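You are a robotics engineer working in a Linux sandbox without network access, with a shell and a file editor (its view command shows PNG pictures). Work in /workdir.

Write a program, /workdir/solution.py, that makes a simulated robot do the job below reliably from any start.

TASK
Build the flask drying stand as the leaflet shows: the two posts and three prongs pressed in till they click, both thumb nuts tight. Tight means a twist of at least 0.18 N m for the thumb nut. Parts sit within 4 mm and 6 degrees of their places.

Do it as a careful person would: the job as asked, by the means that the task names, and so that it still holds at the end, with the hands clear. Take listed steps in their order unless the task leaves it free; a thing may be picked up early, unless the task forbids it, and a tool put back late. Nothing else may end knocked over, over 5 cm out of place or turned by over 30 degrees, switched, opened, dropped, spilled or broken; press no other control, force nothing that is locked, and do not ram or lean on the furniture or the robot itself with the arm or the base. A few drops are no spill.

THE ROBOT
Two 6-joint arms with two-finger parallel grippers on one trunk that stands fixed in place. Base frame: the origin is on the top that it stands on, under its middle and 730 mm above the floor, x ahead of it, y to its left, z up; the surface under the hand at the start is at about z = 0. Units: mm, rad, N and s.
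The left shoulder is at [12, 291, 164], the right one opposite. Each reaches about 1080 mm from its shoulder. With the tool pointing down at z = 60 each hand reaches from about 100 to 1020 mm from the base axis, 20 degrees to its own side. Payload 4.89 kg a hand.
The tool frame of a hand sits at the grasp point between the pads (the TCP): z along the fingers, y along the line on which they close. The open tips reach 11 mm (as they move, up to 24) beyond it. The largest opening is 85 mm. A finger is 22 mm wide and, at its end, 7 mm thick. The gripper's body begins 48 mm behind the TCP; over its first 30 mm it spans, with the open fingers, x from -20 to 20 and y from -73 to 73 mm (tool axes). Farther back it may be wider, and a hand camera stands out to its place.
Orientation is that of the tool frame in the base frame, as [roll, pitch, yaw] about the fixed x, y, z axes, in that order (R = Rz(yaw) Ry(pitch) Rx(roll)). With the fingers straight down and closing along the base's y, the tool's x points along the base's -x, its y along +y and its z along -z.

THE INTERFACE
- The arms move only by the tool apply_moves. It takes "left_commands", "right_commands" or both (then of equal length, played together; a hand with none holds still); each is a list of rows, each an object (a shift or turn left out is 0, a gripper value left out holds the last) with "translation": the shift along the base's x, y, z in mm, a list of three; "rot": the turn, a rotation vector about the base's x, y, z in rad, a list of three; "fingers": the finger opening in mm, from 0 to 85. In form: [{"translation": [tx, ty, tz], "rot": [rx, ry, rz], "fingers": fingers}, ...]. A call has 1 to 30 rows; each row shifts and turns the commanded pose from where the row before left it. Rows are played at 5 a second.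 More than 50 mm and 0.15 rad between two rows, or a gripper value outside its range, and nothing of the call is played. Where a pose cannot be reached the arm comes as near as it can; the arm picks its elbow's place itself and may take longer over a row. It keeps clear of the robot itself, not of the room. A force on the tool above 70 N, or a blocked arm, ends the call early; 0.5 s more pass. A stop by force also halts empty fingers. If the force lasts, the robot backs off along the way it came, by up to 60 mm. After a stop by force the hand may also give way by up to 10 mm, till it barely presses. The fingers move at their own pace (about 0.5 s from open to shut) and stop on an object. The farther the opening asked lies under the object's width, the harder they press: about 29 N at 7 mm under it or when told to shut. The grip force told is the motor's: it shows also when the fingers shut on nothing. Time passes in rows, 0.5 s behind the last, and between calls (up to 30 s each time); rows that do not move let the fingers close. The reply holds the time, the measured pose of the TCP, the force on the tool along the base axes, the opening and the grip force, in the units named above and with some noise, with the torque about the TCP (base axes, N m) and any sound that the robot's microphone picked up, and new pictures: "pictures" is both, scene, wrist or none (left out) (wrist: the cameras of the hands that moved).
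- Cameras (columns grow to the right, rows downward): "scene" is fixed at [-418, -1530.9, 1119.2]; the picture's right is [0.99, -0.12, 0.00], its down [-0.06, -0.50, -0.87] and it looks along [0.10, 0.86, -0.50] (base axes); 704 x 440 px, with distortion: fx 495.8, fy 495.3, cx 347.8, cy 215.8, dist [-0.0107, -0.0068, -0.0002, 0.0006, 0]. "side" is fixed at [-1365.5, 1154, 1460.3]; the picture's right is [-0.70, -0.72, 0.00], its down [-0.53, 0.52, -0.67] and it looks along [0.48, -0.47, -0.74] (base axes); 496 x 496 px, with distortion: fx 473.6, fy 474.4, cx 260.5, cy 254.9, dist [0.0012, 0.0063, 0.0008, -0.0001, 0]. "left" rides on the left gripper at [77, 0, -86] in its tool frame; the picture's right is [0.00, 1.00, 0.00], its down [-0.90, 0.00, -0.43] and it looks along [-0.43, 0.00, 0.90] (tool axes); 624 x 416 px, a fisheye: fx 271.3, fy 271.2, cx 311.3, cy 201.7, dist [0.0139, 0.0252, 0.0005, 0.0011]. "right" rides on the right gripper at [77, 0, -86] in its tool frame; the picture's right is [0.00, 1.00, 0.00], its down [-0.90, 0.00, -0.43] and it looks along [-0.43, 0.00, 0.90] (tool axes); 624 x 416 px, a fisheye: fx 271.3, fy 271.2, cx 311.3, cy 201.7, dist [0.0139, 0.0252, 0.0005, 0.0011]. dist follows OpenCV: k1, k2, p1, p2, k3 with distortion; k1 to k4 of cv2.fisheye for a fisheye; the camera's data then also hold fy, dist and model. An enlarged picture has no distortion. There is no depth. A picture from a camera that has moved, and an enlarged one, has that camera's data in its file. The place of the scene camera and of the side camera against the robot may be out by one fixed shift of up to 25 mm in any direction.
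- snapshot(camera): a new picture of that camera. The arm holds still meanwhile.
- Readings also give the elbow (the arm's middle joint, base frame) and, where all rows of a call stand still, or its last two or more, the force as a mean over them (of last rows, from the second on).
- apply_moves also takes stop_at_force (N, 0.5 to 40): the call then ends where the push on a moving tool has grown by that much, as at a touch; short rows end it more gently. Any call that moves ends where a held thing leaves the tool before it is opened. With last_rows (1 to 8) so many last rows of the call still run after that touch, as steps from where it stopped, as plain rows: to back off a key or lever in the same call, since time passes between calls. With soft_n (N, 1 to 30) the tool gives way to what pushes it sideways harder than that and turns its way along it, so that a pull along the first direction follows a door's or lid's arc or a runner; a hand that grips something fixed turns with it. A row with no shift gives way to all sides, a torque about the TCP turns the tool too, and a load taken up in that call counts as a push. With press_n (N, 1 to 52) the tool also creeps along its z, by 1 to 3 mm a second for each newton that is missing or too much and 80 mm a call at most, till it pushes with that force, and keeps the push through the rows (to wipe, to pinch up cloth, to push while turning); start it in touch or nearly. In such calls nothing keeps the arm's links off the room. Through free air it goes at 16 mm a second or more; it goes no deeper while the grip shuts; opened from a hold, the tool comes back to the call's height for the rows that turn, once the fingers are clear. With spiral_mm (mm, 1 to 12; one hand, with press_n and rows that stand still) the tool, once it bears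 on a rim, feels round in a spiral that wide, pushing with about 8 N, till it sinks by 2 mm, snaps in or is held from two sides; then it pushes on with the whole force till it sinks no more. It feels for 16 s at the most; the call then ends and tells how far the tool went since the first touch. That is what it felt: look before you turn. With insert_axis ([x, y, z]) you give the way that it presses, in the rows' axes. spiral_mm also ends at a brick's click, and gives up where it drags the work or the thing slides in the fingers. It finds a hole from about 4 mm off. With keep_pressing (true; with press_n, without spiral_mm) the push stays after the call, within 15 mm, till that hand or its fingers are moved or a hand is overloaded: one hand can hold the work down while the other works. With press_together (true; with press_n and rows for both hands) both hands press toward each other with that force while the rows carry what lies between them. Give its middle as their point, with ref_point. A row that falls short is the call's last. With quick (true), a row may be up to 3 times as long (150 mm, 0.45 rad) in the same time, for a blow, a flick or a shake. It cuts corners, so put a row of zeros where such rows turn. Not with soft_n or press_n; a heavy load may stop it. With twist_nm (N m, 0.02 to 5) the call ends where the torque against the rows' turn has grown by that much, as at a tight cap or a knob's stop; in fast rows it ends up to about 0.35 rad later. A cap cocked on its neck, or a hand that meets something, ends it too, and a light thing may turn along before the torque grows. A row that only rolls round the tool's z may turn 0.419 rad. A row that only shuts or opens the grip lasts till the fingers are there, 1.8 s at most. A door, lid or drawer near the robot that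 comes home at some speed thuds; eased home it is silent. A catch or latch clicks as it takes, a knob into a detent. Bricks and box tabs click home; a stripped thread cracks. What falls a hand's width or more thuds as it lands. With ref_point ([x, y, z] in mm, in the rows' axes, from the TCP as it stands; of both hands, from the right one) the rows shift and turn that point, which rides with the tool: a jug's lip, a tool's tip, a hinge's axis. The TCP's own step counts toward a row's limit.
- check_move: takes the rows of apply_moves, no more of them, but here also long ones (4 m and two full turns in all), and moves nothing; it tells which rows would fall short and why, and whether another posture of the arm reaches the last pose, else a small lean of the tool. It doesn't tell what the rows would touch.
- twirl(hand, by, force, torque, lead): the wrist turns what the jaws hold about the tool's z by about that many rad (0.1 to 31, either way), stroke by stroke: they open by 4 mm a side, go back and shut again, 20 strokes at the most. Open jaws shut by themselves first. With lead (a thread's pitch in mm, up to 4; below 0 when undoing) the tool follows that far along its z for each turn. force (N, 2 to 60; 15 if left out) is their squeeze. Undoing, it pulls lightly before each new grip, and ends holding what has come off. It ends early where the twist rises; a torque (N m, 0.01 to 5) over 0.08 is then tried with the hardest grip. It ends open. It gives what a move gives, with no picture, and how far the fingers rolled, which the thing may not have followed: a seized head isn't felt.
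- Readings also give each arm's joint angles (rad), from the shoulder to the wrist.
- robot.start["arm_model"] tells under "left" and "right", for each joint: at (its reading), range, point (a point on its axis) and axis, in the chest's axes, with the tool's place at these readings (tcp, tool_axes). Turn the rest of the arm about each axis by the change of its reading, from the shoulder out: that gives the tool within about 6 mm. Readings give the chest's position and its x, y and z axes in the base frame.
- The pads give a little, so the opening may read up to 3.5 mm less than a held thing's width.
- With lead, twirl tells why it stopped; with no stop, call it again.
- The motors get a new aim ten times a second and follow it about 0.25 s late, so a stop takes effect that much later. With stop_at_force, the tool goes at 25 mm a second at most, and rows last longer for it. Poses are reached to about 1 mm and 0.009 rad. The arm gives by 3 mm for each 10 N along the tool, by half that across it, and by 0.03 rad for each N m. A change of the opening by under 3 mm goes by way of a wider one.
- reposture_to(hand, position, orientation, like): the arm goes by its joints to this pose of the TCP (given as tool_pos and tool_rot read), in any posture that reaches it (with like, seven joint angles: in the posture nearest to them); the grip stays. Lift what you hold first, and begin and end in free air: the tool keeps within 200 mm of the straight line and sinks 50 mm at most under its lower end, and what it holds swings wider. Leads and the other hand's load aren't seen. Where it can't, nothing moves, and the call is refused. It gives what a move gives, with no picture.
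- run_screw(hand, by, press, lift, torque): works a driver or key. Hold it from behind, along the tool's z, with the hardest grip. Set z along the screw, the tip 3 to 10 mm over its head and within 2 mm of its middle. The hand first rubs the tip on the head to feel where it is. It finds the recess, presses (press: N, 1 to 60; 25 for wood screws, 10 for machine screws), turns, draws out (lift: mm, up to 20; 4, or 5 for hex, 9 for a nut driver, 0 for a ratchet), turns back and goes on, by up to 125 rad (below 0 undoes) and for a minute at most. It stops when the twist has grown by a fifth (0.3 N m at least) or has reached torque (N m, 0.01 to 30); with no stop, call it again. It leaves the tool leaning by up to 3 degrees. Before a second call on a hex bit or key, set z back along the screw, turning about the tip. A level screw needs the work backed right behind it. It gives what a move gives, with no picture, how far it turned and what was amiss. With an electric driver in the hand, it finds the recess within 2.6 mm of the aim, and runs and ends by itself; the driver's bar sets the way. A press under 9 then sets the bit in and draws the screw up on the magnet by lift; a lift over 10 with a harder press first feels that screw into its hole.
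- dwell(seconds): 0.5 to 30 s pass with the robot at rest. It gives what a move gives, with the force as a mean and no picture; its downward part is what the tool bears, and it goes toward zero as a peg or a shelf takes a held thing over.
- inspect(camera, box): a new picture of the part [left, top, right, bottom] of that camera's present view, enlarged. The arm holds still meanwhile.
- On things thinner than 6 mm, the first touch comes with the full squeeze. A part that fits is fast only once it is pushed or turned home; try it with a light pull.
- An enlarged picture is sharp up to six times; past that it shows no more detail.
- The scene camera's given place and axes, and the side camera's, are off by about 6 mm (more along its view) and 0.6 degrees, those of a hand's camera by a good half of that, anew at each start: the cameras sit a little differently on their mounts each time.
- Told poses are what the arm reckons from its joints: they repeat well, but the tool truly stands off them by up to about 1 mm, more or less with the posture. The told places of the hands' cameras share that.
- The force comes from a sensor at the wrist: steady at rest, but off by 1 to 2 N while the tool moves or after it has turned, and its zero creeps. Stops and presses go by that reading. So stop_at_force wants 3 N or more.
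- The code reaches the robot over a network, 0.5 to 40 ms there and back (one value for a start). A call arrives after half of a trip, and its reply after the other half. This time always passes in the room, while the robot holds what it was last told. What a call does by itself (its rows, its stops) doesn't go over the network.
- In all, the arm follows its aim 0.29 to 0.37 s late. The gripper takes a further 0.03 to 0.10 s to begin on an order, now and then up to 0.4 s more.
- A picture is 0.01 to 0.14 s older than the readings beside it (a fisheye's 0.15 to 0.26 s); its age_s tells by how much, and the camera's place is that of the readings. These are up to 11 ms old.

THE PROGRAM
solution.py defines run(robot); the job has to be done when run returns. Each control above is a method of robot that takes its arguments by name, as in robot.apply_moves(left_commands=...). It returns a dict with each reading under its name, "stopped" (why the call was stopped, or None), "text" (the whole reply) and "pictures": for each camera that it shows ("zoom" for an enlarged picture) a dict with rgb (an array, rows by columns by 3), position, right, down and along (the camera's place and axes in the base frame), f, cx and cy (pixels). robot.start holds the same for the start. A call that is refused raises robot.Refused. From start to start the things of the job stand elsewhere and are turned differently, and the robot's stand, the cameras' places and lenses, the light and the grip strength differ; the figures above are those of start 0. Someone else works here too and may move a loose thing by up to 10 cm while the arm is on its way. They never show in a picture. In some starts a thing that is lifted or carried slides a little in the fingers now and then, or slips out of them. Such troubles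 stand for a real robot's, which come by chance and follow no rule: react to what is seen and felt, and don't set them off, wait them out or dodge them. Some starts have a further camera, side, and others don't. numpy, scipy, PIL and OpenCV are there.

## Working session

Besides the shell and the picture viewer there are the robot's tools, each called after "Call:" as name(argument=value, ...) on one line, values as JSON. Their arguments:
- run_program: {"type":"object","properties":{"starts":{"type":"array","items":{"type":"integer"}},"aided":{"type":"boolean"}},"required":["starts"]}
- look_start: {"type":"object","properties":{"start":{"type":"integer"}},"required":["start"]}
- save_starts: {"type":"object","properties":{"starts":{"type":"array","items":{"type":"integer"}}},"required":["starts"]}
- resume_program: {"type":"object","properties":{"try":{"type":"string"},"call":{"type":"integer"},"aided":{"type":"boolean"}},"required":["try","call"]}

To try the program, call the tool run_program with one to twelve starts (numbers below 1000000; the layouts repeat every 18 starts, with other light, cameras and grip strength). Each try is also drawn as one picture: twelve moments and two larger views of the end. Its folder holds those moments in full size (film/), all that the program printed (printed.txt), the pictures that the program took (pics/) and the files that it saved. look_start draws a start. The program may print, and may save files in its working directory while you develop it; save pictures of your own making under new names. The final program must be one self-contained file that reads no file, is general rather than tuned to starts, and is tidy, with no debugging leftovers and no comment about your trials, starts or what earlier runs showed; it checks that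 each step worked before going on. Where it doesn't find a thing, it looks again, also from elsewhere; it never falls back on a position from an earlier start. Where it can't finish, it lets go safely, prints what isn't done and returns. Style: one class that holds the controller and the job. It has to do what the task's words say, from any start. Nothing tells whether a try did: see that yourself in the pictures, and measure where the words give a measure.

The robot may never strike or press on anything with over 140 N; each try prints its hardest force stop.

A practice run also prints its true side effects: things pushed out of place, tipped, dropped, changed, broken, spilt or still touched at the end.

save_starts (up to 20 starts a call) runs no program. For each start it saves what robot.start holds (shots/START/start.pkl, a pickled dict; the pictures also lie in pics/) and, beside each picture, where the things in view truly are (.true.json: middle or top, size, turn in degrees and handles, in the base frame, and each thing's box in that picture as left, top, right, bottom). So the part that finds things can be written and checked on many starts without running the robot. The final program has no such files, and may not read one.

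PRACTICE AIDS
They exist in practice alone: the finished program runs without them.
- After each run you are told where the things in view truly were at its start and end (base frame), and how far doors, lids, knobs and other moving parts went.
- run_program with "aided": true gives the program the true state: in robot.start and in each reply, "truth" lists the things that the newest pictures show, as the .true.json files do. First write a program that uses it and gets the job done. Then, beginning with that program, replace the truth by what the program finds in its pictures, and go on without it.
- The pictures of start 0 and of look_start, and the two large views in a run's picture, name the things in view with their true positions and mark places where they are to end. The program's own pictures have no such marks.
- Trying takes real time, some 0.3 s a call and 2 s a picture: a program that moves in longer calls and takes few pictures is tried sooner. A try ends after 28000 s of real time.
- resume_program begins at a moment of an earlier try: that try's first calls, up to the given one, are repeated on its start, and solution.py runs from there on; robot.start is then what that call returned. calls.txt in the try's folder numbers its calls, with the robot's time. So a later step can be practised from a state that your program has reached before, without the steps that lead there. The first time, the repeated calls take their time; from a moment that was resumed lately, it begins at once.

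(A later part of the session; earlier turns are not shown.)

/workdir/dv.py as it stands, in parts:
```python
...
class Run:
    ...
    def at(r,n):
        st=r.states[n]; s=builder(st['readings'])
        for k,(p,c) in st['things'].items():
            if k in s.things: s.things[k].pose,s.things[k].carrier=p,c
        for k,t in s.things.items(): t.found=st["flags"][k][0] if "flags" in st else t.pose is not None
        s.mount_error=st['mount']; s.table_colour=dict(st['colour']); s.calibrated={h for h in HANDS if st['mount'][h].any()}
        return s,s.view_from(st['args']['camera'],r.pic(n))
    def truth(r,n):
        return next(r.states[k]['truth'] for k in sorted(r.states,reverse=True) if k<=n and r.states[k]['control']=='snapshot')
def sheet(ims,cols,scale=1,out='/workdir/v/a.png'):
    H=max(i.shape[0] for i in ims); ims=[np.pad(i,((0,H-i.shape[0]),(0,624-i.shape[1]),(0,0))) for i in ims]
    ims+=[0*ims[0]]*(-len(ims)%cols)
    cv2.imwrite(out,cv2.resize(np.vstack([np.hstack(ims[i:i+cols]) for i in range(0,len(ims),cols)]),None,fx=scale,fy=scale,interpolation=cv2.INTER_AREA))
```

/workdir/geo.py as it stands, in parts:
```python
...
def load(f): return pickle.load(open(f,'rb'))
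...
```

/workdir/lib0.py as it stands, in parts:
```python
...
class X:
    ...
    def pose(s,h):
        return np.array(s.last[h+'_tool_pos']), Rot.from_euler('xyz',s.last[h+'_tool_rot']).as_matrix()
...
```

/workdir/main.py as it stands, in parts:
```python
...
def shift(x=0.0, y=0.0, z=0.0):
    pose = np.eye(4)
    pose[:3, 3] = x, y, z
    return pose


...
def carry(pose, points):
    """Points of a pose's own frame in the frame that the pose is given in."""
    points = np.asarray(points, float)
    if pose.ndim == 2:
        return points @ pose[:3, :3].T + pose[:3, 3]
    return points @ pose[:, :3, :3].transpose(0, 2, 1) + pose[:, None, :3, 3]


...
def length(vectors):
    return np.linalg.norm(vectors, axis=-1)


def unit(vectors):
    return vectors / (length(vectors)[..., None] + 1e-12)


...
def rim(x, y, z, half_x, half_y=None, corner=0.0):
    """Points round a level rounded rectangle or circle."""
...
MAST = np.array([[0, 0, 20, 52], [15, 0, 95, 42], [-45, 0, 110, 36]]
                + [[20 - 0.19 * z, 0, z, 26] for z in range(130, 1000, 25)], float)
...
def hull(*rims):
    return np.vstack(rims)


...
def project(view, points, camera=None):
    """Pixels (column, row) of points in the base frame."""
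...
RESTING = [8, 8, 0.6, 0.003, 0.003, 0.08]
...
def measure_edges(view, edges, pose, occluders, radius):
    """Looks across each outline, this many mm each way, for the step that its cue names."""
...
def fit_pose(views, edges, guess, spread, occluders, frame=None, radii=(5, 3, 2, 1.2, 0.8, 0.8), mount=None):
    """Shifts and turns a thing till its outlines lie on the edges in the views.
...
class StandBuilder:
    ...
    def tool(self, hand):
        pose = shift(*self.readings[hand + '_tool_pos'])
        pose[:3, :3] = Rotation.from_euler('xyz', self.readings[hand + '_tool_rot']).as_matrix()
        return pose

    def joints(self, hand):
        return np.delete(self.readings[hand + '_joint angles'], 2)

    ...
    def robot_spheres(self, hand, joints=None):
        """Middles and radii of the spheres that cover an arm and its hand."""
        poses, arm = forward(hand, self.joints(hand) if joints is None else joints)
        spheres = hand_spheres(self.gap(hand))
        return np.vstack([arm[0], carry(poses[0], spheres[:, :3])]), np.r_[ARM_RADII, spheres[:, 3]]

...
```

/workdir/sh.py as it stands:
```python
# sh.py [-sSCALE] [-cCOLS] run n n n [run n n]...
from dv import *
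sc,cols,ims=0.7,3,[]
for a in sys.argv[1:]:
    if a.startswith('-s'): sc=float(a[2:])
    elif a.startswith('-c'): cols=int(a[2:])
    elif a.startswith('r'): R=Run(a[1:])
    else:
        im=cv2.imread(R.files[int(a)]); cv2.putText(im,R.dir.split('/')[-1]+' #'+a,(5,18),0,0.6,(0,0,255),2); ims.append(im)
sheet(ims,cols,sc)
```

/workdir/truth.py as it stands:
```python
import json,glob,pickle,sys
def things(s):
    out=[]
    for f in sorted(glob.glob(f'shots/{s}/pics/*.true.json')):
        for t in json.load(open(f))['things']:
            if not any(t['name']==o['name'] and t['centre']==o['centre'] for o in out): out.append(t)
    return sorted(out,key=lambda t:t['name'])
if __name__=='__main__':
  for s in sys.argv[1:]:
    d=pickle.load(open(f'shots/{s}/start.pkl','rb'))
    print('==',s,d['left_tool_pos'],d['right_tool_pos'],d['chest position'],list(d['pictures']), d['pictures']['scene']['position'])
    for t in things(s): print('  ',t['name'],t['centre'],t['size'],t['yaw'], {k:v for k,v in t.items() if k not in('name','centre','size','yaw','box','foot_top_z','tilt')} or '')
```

View /workdir/v/a.png

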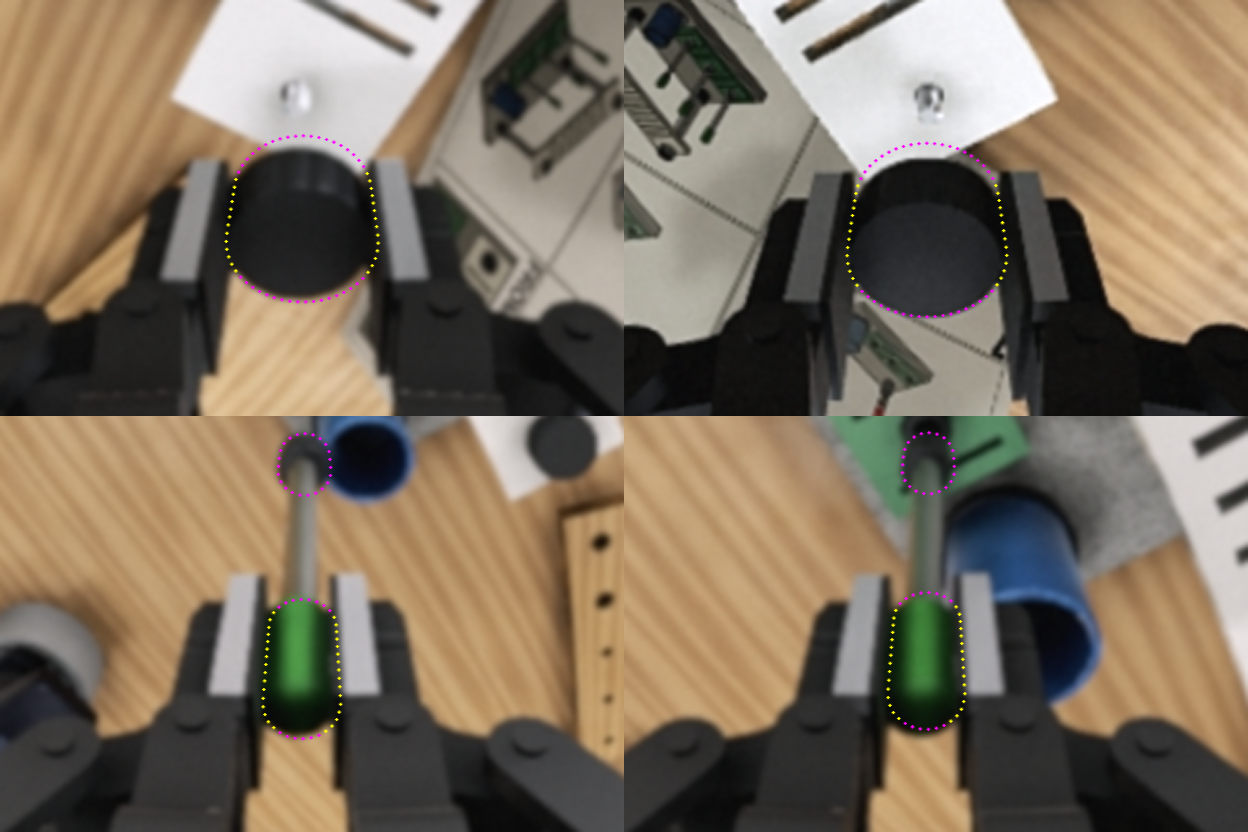

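```bash
cd /workdir && cat > t1.py <<'E'
from dv import *
R=Run('018_start9'); s,v=R.at(221)
print(s.joints('right'),s.joints('left'),s.tool('right'))
m,r=s.robot_spheres('right'); o,ro=s.robot_spheres('left')
D=length(m[:,None]-o)-r[:,None]-ro; i,j=np.unravel_index(D.argmin(),D.shape); print(D.min(),i,j,m[i],o[j])
D=length(m[:,None]-MAST[:,:3])-r[:,None]-MAST[:,3]; i,j=np.unravel_index(D.argmin(),D.shape); print(D.min(),i,j,m[i],MAST[j])
print(o[:12],ro[:12])
E
python3 t1.py; grep -B14 "> grasp shelf" runs/018_start9/log.txt | cut -c1-160 | grep "#"; python3 sh.py -s1 -c2 r018_start9 218 221 229 232; ls runs/018_start9/film
```

```text
[ 1.32  0.52  1.7   2.22  1.57 -0.18] [-2.75 -0.25  1.6   1.35  1.57 -0.  ] [[ -0.06  -1.     0.    84.7 ]
 [ -1.     0.06   0.   219.2 ]
 [ -0.    -0.    -1.    53.3 ]
 [  0.     0.     0.     1.  ]]
72.32847220549442 38 2 [ 87.45 264.86 158.3 ] [ 60. 420. 174.]
76.70768384716644 31 9 [ 57.94 113.98 294.98] [-33.2   0.  280.   26. ]
[[ 60.   420.    30.  ]
 [ 60.   420.    94.  ]
 [ 60.   420.   174.  ]
 [ 86.78 484.67 164.  ]
 [104.   526.25 164.  ]
 [119.3  563.21 164.  ]
 [164.24 585.73 137.89]
 [133.84 598.32 122.  ]
 [103.44 610.9  137.89]
 [122.44 543.51 205.2 ]
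 [132.07 539.52 246.4 ]
 [141.71 535.53 287.6 ]] [76. 62. 62. 58. 60. 62. 24. 24. 24. 52. 52. 52.]
  #215 t323 mv12 l  [-238.2, 687.8, 419.9] F [0.0, -1.0, -2.7] Tz -0.09 g 85.2  
  #216 t330 mv30 r  [86.4, 219.6, 230.1] F [-1.2, 5.0, -1.5] Tz -0.32 g 32.0  
  #217 t331 mv2 r  [86.4, 219.6, 230.1] F [-1.3, 5.1, -1.5] Tz -0.32 g 74.0  
  #218 snapshot right  
   #219 inspect right [210, 35, 417, 242] 
  #220 t334 mv10 r  [84.7, 219.2, 53.3] F [-1.0, 4.7, -1.4] Tz -0.29 g 74.0  
  #221 snapshot right  
00_0s.png
01_26s.png
02_49s.png
03_83s.png
04_114s.png
05_134s.png
06_170s.png
07_201s.png
08_250s.png
09_314s.png
10_374s.png
11_446s.png
```

View /workdir/v/a.png

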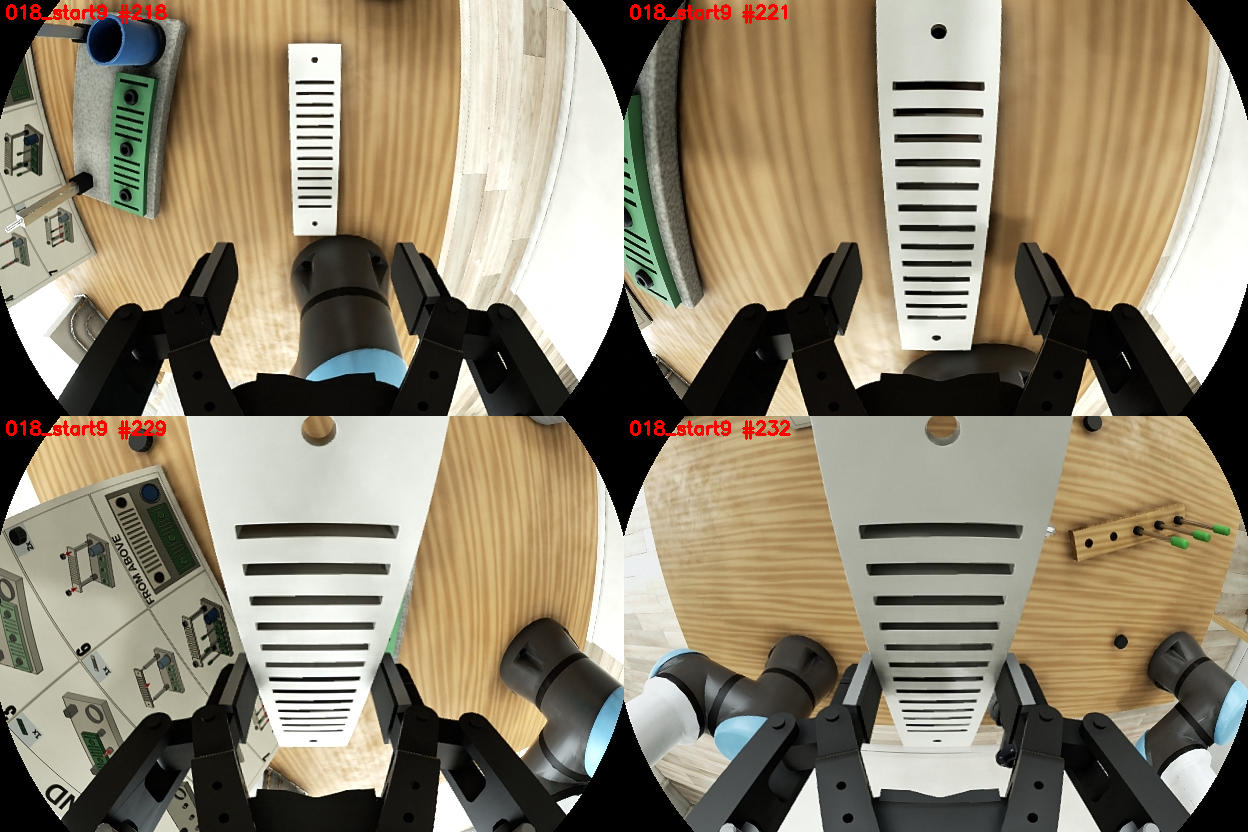

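```bash
cd /workdir && grep -h HEARD runs/018_start10/log.txt | sed -E 's/STOP.*HEARD/HEARD/; s/ +/ /g' | cut -c1-170; sed -n 934,942p runs/018_start10/log.txt | cut -c1-120; grep -n -E "> install|EXC" runs/018_start3/log.txt | head -8; grep -A12 "> grasp post 1" runs/018_start3/log.txt | cut -c1-220 | head -40
```

```text
 #143 t233 mv5 r {'press_n': 12} [404.6, 223.5, 134.5] F [-4.8, -1.0, 12.3] Tz -0.08 g 14.0 HEARD snap
 #173 t278 mv19 r {'stop_at_force': 4.5} [390.5, 23.3, 133.1] F [0.2, 0.1, -2.3] Tz -0.02 g 14.0 HEARD snap
 #275 t489 mv5 l [404.5, 224.1, 188.1] F [-1.5, 0.5, 1.8] Tz 0.01 g 38.2 HEARD pop
 #283 t500 mv7 l {'stop_at_force': 4.5} [404.5, 224.0, 200.6] F [-0.7, -0.5, 1.1] Tz -0.01 g 0.0 HEARD snap
 #448 t732 mv4 l {'stop_at_force': 4.5} [391.3, 24.2, 191.2] F [-0.4, -1.4, -0.3] Tz 0.01 g 27.3 HEARD pop
 #478 t830 mv13 l {'twist_nm': 0.15} [390.9, 24.3, 188.8] F [3.2, -1.9, -1.9] Tz -0.37 g 26.9 HEARD snap
 #520 t892 mv12 l {'stop_at_force': 4.5} [323.0, 224.9, 149.7] F [-1.5, -1.4, -1.2] Tz 0.03 g 13.3 HEARD snap
 #554 t942 mv5 l {'press_n': 10, 'spiral_mm': 4} [318.5, 159.0, 150.9] F [1.5, 1.1, 1.7] Tz -0.04 g 13.7 HEARD snap the left tool went since the first touch: [0.9, 0.0, -
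 #591 t995 mv11 l {'stop_at_force': 4.5} [313.9, 94.8, 150.0] F [2.1, 1.3, -1.4] Tz -0.02 g 13.3 HEARD snap
 #617 t1041 mv2 l [311.4, 93.7, 171.4] F [0.1, -0.1, 0.2] Tz -0.01 g 13.7 HEARD pop
  #478 t830 mv13 l {'twist_nm': 0.15} [390.9, 24.3, 188.8] F [3.2, -1.9, -1.9] Tz -0.37 g 26.9 STOP stopped in row 10 (l
  #479 t834 mv11 l  [391.2, 24.2, 188.3] F [-1.8, 1.3, 1.9] Tz 0.02 g 38.2  
  #480 t836 mv7 l  [391.1, 23.9, 190.2] F [-2.5, 1.8, 4.0] Tz 0.01 g 26.9  
  #481 t838 mv7 l  [391.3, 23.8, 190.2] F [-1.3, 0.2, 3.5] Tz 0.43 g 27.3  
  #482 t840 mv5 l  [391.2, 24.0, 189.1] F [-0.7, 1.3, 1.1] Tz 0.01 g 38.2  
 #483 t842 mv2 l  [391.2, 24.0, 189.1] F [-0.9, 1.2, 1.1] Tz 0.02 g 46.4  
 #484 t843 mv2 l  [391.1, 23.9, 209.5] F [-1.0, 1.7, 0.3] Tz 0.0 g 46.4  
 > push_home nut 2
  #485 t844 mv1 l  [391.0, 24.1, 229.3] F [-1.2, 1.3, -0.2] Tz 0.0 g 46.4  
112:> install grid
168:> install cup
269:> install post 1
306: < EXC bring RuntimeError('a move ended early: stopped in row 8 (right hand): the held thing left the tool; the commanded pose is now the measured one')
307:< EXC install RuntimeError('a move ended early: stopped in row 8 (right hand): the held thing left the tool; the commanded pose is now the measured one')
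310:> install post 1
488: < EXC pick RuntimeError('the post 1 is nowhere to be seen')
489:< EXC install RuntimeError('the post 1 is nowhere to be seen')
  > grasp post 1 right
   #138 t220 mv3 r  [476.4, -155.5, 188.6] F [-0.8, -0.1, -1.2] Tz 0.01 g 31.6  
   #139 t221 mv3 r  [476.4, -155.6, 188.6] F [-0.8, -0.4, -1.0] Tz 0.03 g 31.6  
   #140 t222 mv3 r  [476.4, -155.6, 188.6] F [-0.6, -0.4, -1.0] Tz 0.03 g 31.6  
   #141 t227 mv19 r {'stop_at_force': 7} [476.3, -155.7, 114.3] F [-0.2, -0.2, 0.1] Tz 0.0 g 31.6  
   #142 t228 mv2 r  [476.3, -155.7, 114.3] F [-0.3, -0.3, 0.3] Tz 0.0 g 14.0  
   #143 t230 mv7 r  [476.2, -155.2, 186.8] F [-0.1, -0.1, -0.9] Tz -0.02 g 14.0  
   #144 t232 mv4 r  [475.5, -155.8, 316.5] F [-0.1, 0.2, -1.1] Tz 0.01 g 14.0  
 > bring post 1 right
  #145 t234 mv15 r  [409.8, -0.7, 322.5] F [0.1, 0.1, 0.3] Tz 0.01 g 0.0 STOP stopped in row 8 (right hand): the held thing left the tool; the commanded pose is now the measured one HEARD thud
 < EXC bring RuntimeError('a move ended early: stopped in row 8 (right hand): the held thing left the tool; the commanded pose is now the measured one')
< EXC install RuntimeError('a move ended early: stopped in row 8 (right hand): the held thing left the tool; the commanded pose is now the measured one')
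> lose post 1
```

```bash
cd /workdir && grep -A6 "> grasp grid" runs/018_start4/log.txt | cut -c1-160|head -7; cat > t1.py <<'E'
from dv import *
rows=[]
for d in sorted(glob.glob('runs/01[678]*')):
    R=Run(d[5:])
    for n,st in R.states.items():
        if st['control']!='inspect' or n not in R.files: continue
        p=json.load(open(R.files[n][:-3]+'json')); c=np.array(p['position']); a=np.array(p['along'])
        for t in R.truth(n) or []:
            if t['name']=='thumb nut':
                u=np.array(t['centre'])-c
                if unit(u)@a>0.998 and length(u)<520: rows.append((unit(u)[2],d[5:],n,length(u),t['centre']))
rows.sort(reverse=True); print(rows[:8])
ims=[]
for r in rows[:6]:
    R=Run(r[1]); ims.append(cv2.imread(R.files[r[2]]))
print(R.truth(r[2])[:3])
sheet([np.clip((i/255.)**0.5*255,0,255).astype(np.uint8) for i in ims],3,0.7)
E
python3 t1.py
```

```text
  > grasp grid right
   #63 t90 mv3 r  [200.0, 283.4, 52.6] F [-0.3, -0.2, 0.1] Tz 0.01 g 73.9  
   #64 t92 mv8 r {'stop_at_force': 7} [200.1, 283.6, 23.8] F [-0.1, -0.3, 0.0] Tz 0.0 g 73.9  
   #65 t94 mv2 r  [200.2, 283.6, 23.9] F [0.1, -0.2, 0.1] Tz -0.01 g 56.1  
   #66 t96 mv3 r  [200.3, 283.1, 52.8] F [-0.1, -0.8, -2.9] Tz -0.03 g 56.1  
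   #67 t97 mv5 r  [200.0, 283.6, 232.9] F [-0.1, -0.7, -0.5] Tz -0.01 g 57.2  
 > bring grid right
[(np.float64(-0.7573580247106355), '018_start10', 298, np.float64(149.20288200969847), [193.0, -404.0, 9.0]), (np.float64(-0.7576873386194589), '017_start10', 220, np.float64(148.74209222678027), [193.0, -404.0, 9.0]), (np.float64(-0.8842936974989485), '018_start10', 497, np.float64(166.57361735881227), [391.0, 24.0, 168.0]), (np.float64(-0.8842936974989485), '018_start10', 496, np.float64(166.57361735881227), [391.0, 24.0, 168.0]), (np.float64(-0.8859364128342814), '018_start10', 290, np.float64(165.36175494956504), [404.0, 224.0, 168.0]), (np.float64(-0.8859364128342814), '018_start10', 289, np.float64(165.36175494956504), [404.0, 224.0, 168.0]), (np.float64(-0.892295113739011), '016_start12', 12, np.float64(349.32388982146637), [93.0, 85.0, 9.0]), (np.float64(-0.8925011355482861), '017_start10', 364, np.float64(171.2042639655917), [402.0, 225.0, 168.0])]
[{'name': 'drying stand base', 'centre': [352.0, 127.0, 26.0], 'size': [260.0, 150.0, 52.0], 'yaw': -94.0, 'tilt': 0, 'foot_top_z': [0.0, 52.0]}, {'name': 'draining grid', 'centre': [318.0, 159.0, 29.0], 'size': [182.0, 56.0, 10.0], 'yaw': -94.0, 'tilt': 0, 'foot_top_z': [24.0, 34.0]}, {'name': 'slotted shelf', 'centre': [397.0, 124.0, 154.0], 'size': [236.0, 56.0, 10.0], 'yaw': -94.0, 'tilt': 0, 'foot_top_z': [149.0, 159.0]}]
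```

View /workdir/v/a.png

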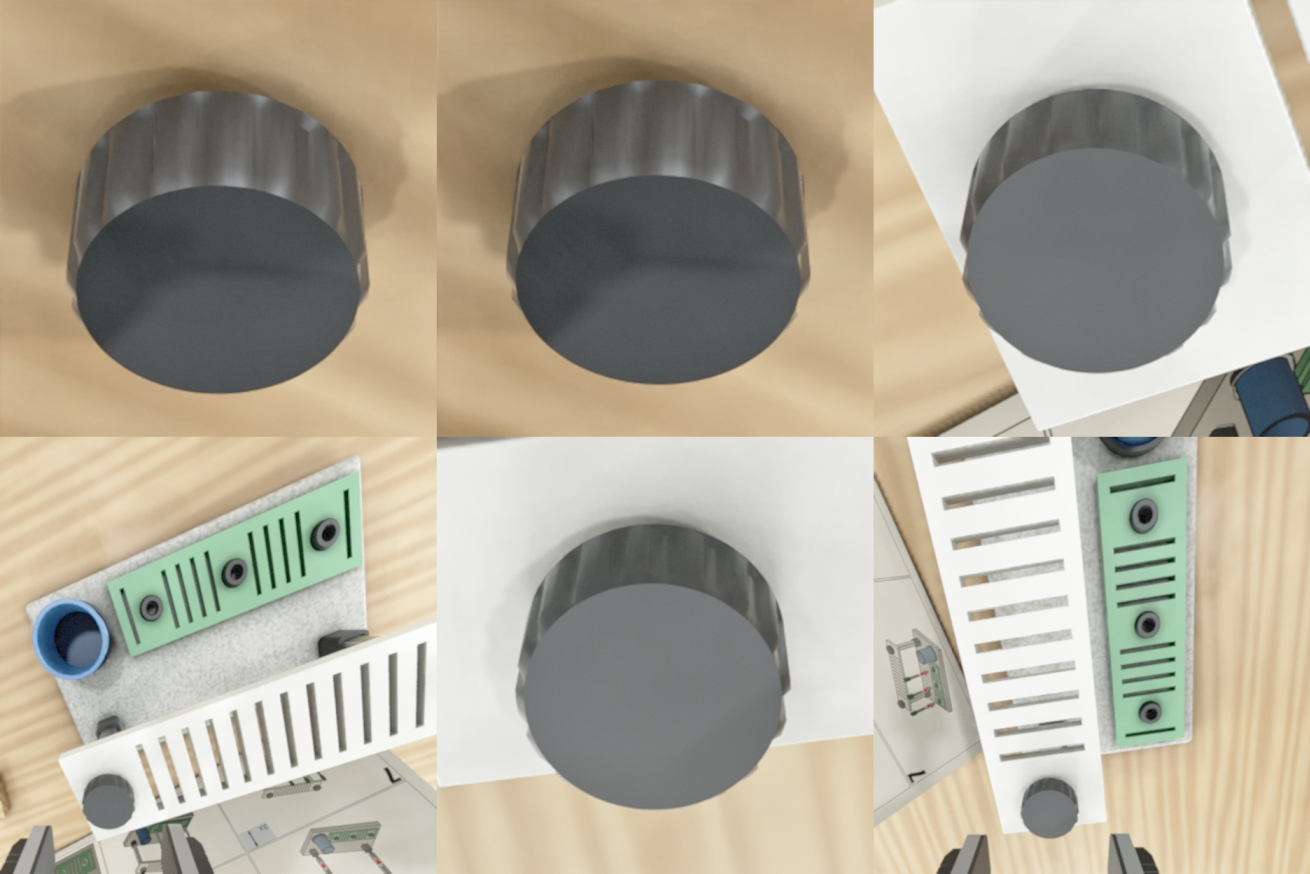

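```bash
cd /workdir && cat > t1.py <<'E'
from dv import *
cases=[]
for d in sorted(glob.glob('runs/01[678]*')):
    R=Run(d[5:])
    for n,st in R.states.items():
        if st['control']!='inspect' or n not in R.files: continue
        p=json.load(open(R.files[n][:-3]+'json')); c=np.array(p['position']); a=np.array(p['along'])
        for t in R.truth(n) or []:
            if t['name']=='thumb nut' and t['centre'][2]<10:
                u=np.array(t['centre'])-c
                if unit(u)@a>0.9995 and length(u)<420 and st['mount'][st['args']['camera']].any():
                    s,v=R.at(n); cases.append((v,np.array(t['centre']),length(u)))
print(len(cases),[round(c[2]) for c in cases])
for zl,rl,rt,zt in product((0.7,2,3,4,5),(13.3,13.7),(13.3,13.7),(17.2,18)):
    e=[(hull(rim(0,0,zl,rl),rim(0,0,zt,rt)),'dark')]; q=[];dz=[];dr=[]
    for v,c,_ in cases[::2]:
        f=fit_pose([v],e,shift(*c[:2]),RESTING,[]); q.append(f.quality); dz.append(f.pose[2,3]); 
        m=measure_edges(v,e,f.pose,[],0.8); dr.append(np.mean(abs(((m.target-project(v,carry(f.pose,m.spots)))*m.normal).sum(1)/m.scale)))
    if np.mean(q)>0.85: print(zl,rl,rt,zt,'q %.3f dz %.2f miss %.3f'%(np.mean(q),np.mean(dz),np.mean(dr)))
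E
python3 t1.py; cat b1.py | head -30
```

```text
2 [149, 149]
from dv import *
# held posts: compare cue sets
def runs():
    for d in sorted(glob.glob('/workdir/runs/01[56]*')):
        R=Run.__new__(Run); R.dir=d; R.states=pickle.load(open(d+'/states.pkl','rb'))
        fs=sorted([f for f in glob.glob(d+'/pics/*.png') if not os.path.basename(f).startswith('000')],key=lambda f:int(os.path.basename(f).split('_')[0]))
        R.files=dict(zip([k for k in sorted(R.states) if 'truth' in R.states[k]],fs)); yield R
top=rim(0,0,125,7,7,1); stud=hull(rim(0, 0, 131, 2.9), rim(0, 0, 144.5, 2.9), rim(0, 0, 146, 2)); stud2=hull(rim(0, 0, 125, 2.9), rim(0, 0, 144.5, 2.9), rim(0, 0, 146, 2)); body=hull(rim(0, 0, 0, 7, 7, 1), top); foot=hull(rim(0,0,0,7,7,1),rim(0,0,1,7,7,1))
SETS={'none':[(top,None),(stud2,None),(body,None)],'cool':[(top,'cool'),(stud2,None),(body,None)],'tb':[(top,None),(body,None)]}
if __name__=='__main__':
  for R in runs():
    for n,st in R.states.items():
        if st['control']!='snapshot' or 'truth' not in st: continue
        held=[k for k,(p,c) in st['things'].items() if c in HANDS and k.startswith('post')]
        if not held: continue
        s,v=R.at(n); th=s.things[held[0]]; P=s.pose_of(th)
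        tr=min([t for t in st['truth'] if t['name']=='square post'],key=lambda t:length(t['centre']-carry(P,th.kind.middle)))
        out=[]
        for nm,E in SETS.items():
            fs=[fit_pose([v],E,shift(z=-dz)@P,HELD,s.occluders(th),frame=v.tool) for dz in (0,7,14,21,28)]
            b=max(fs,key=lambda f:f.quality); wrong=[f.quality for f in fs if abs(f.pose[2,3]-b.pose[2,3])>3]
            out.append('%s q%.2f/%.2f d%s'%(nm,b.quality,max(wrong+[0]),(carry(b.pose,th.kind.middle)-tr['centre']).round(1)))
        print(R.dir[-7:],n,' | '.join(out))
```

```bash
cd /workdir && cat > t1.py <<'E'
from dv import *
cases=[]
for d in sorted(glob.glob('runs/01[678]*')):
    R=Run(d[5:])
    for n,st in R.states.items():
        if st['control']!='inspect' or n not in R.files: continue
        p=json.load(open(R.files[n][:-3]+'json')); c=np.array(p['position']); a=np.array(p['along'])
        for t in R.truth(n) or []:
            if t['name']=='thumb nut' and t['centre'][2]<10:
                u=np.array(t['centre'])-c; L=u@np.c_[p['right'],p['down'],p['along']]; px=L[:2]/L[2]*p['f']+[p['cx'],p['cy']]
                sz=p['f']*28/length(u)
                if L[2]>0 and length(px-[p['width']/2 if 'width' in p else 312]*2)<60 and sz>100 and st['mount'][st['args']['camera']].any():
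                    s,v=R.at(n); cases.append((v,np.array(t['centre']),length(u)))
print(len(cases),[round(c[2]) for c in cases])
out=[]
for zl,rl,rt,zt in product((0.7,2,3,4,5),(13.3,13.7),(13.3,13.7),(17.2,18)):
    e=[(hull(rim(0,0,zl,rl),rim(0,0,zt,rt)),'dark')]; q=[];dz=[];dr=[]
    for v,c,_ in cases[::max(1,len(cases)//12)]:
        f=fit_pose([v],e,shift(*c[:2]),RESTING,[]); q.append(f.quality); dz.append(f.pose[2,3]); 
        m=measure_edges(v,e,f.pose,[],0.8); dr.append(np.mean(abs(((m.target-project(v,carry(f.pose,m.spots)))*m.normal).sum(1)/m.scale)))
    out.append((-np.mean(q),zl,rl,rt,zt,'q %.3f dz %.2f miss %.3f'%(np.mean(q),np.mean(dz),np.mean(dr))))
for o in sorted(out)[:8]: print(*o[1:])
E
python3 t1.py
```

```text
58 [614, 569, 321, 153, 322, 154, 529, 529, 507, 319, 153, 321, 155, 525, 525, 322, 155, 321, 555, 321, 319, 605, 558, 558, 321, 155, 511, 332, 163, 322, 155, 321, 154, 326, 326, 149, 321, 154, 508, 320, 155, 326, 149, 320, 154, 321, 155, 322, 155, 321, 154, 322, 154, 507, 525, 511, 321, 154]
5 13.7 13.7 17.2 q 0.943 dz 0.13 miss 0.178
4 13.7 13.7 17.2 q 0.918 dz 0.06 miss 0.216
5 13.3 13.7 18 q 0.912 dz 0.13 miss 0.220
5 13.7 13.7 18 q 0.897 dz 0.04 miss 0.216
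4 13.3 13.7 18 q 0.875 dz 0.07 miss 0.257
3 13.7 13.7 17.2 q 0.872 dz 0.07 miss 0.250
4 13.3 13.7 17.2 q 0.871 dz 0.15 miss 0.234
3 13.3 13.7 18 q 0.865 dz 0.09 miss 0.261
```

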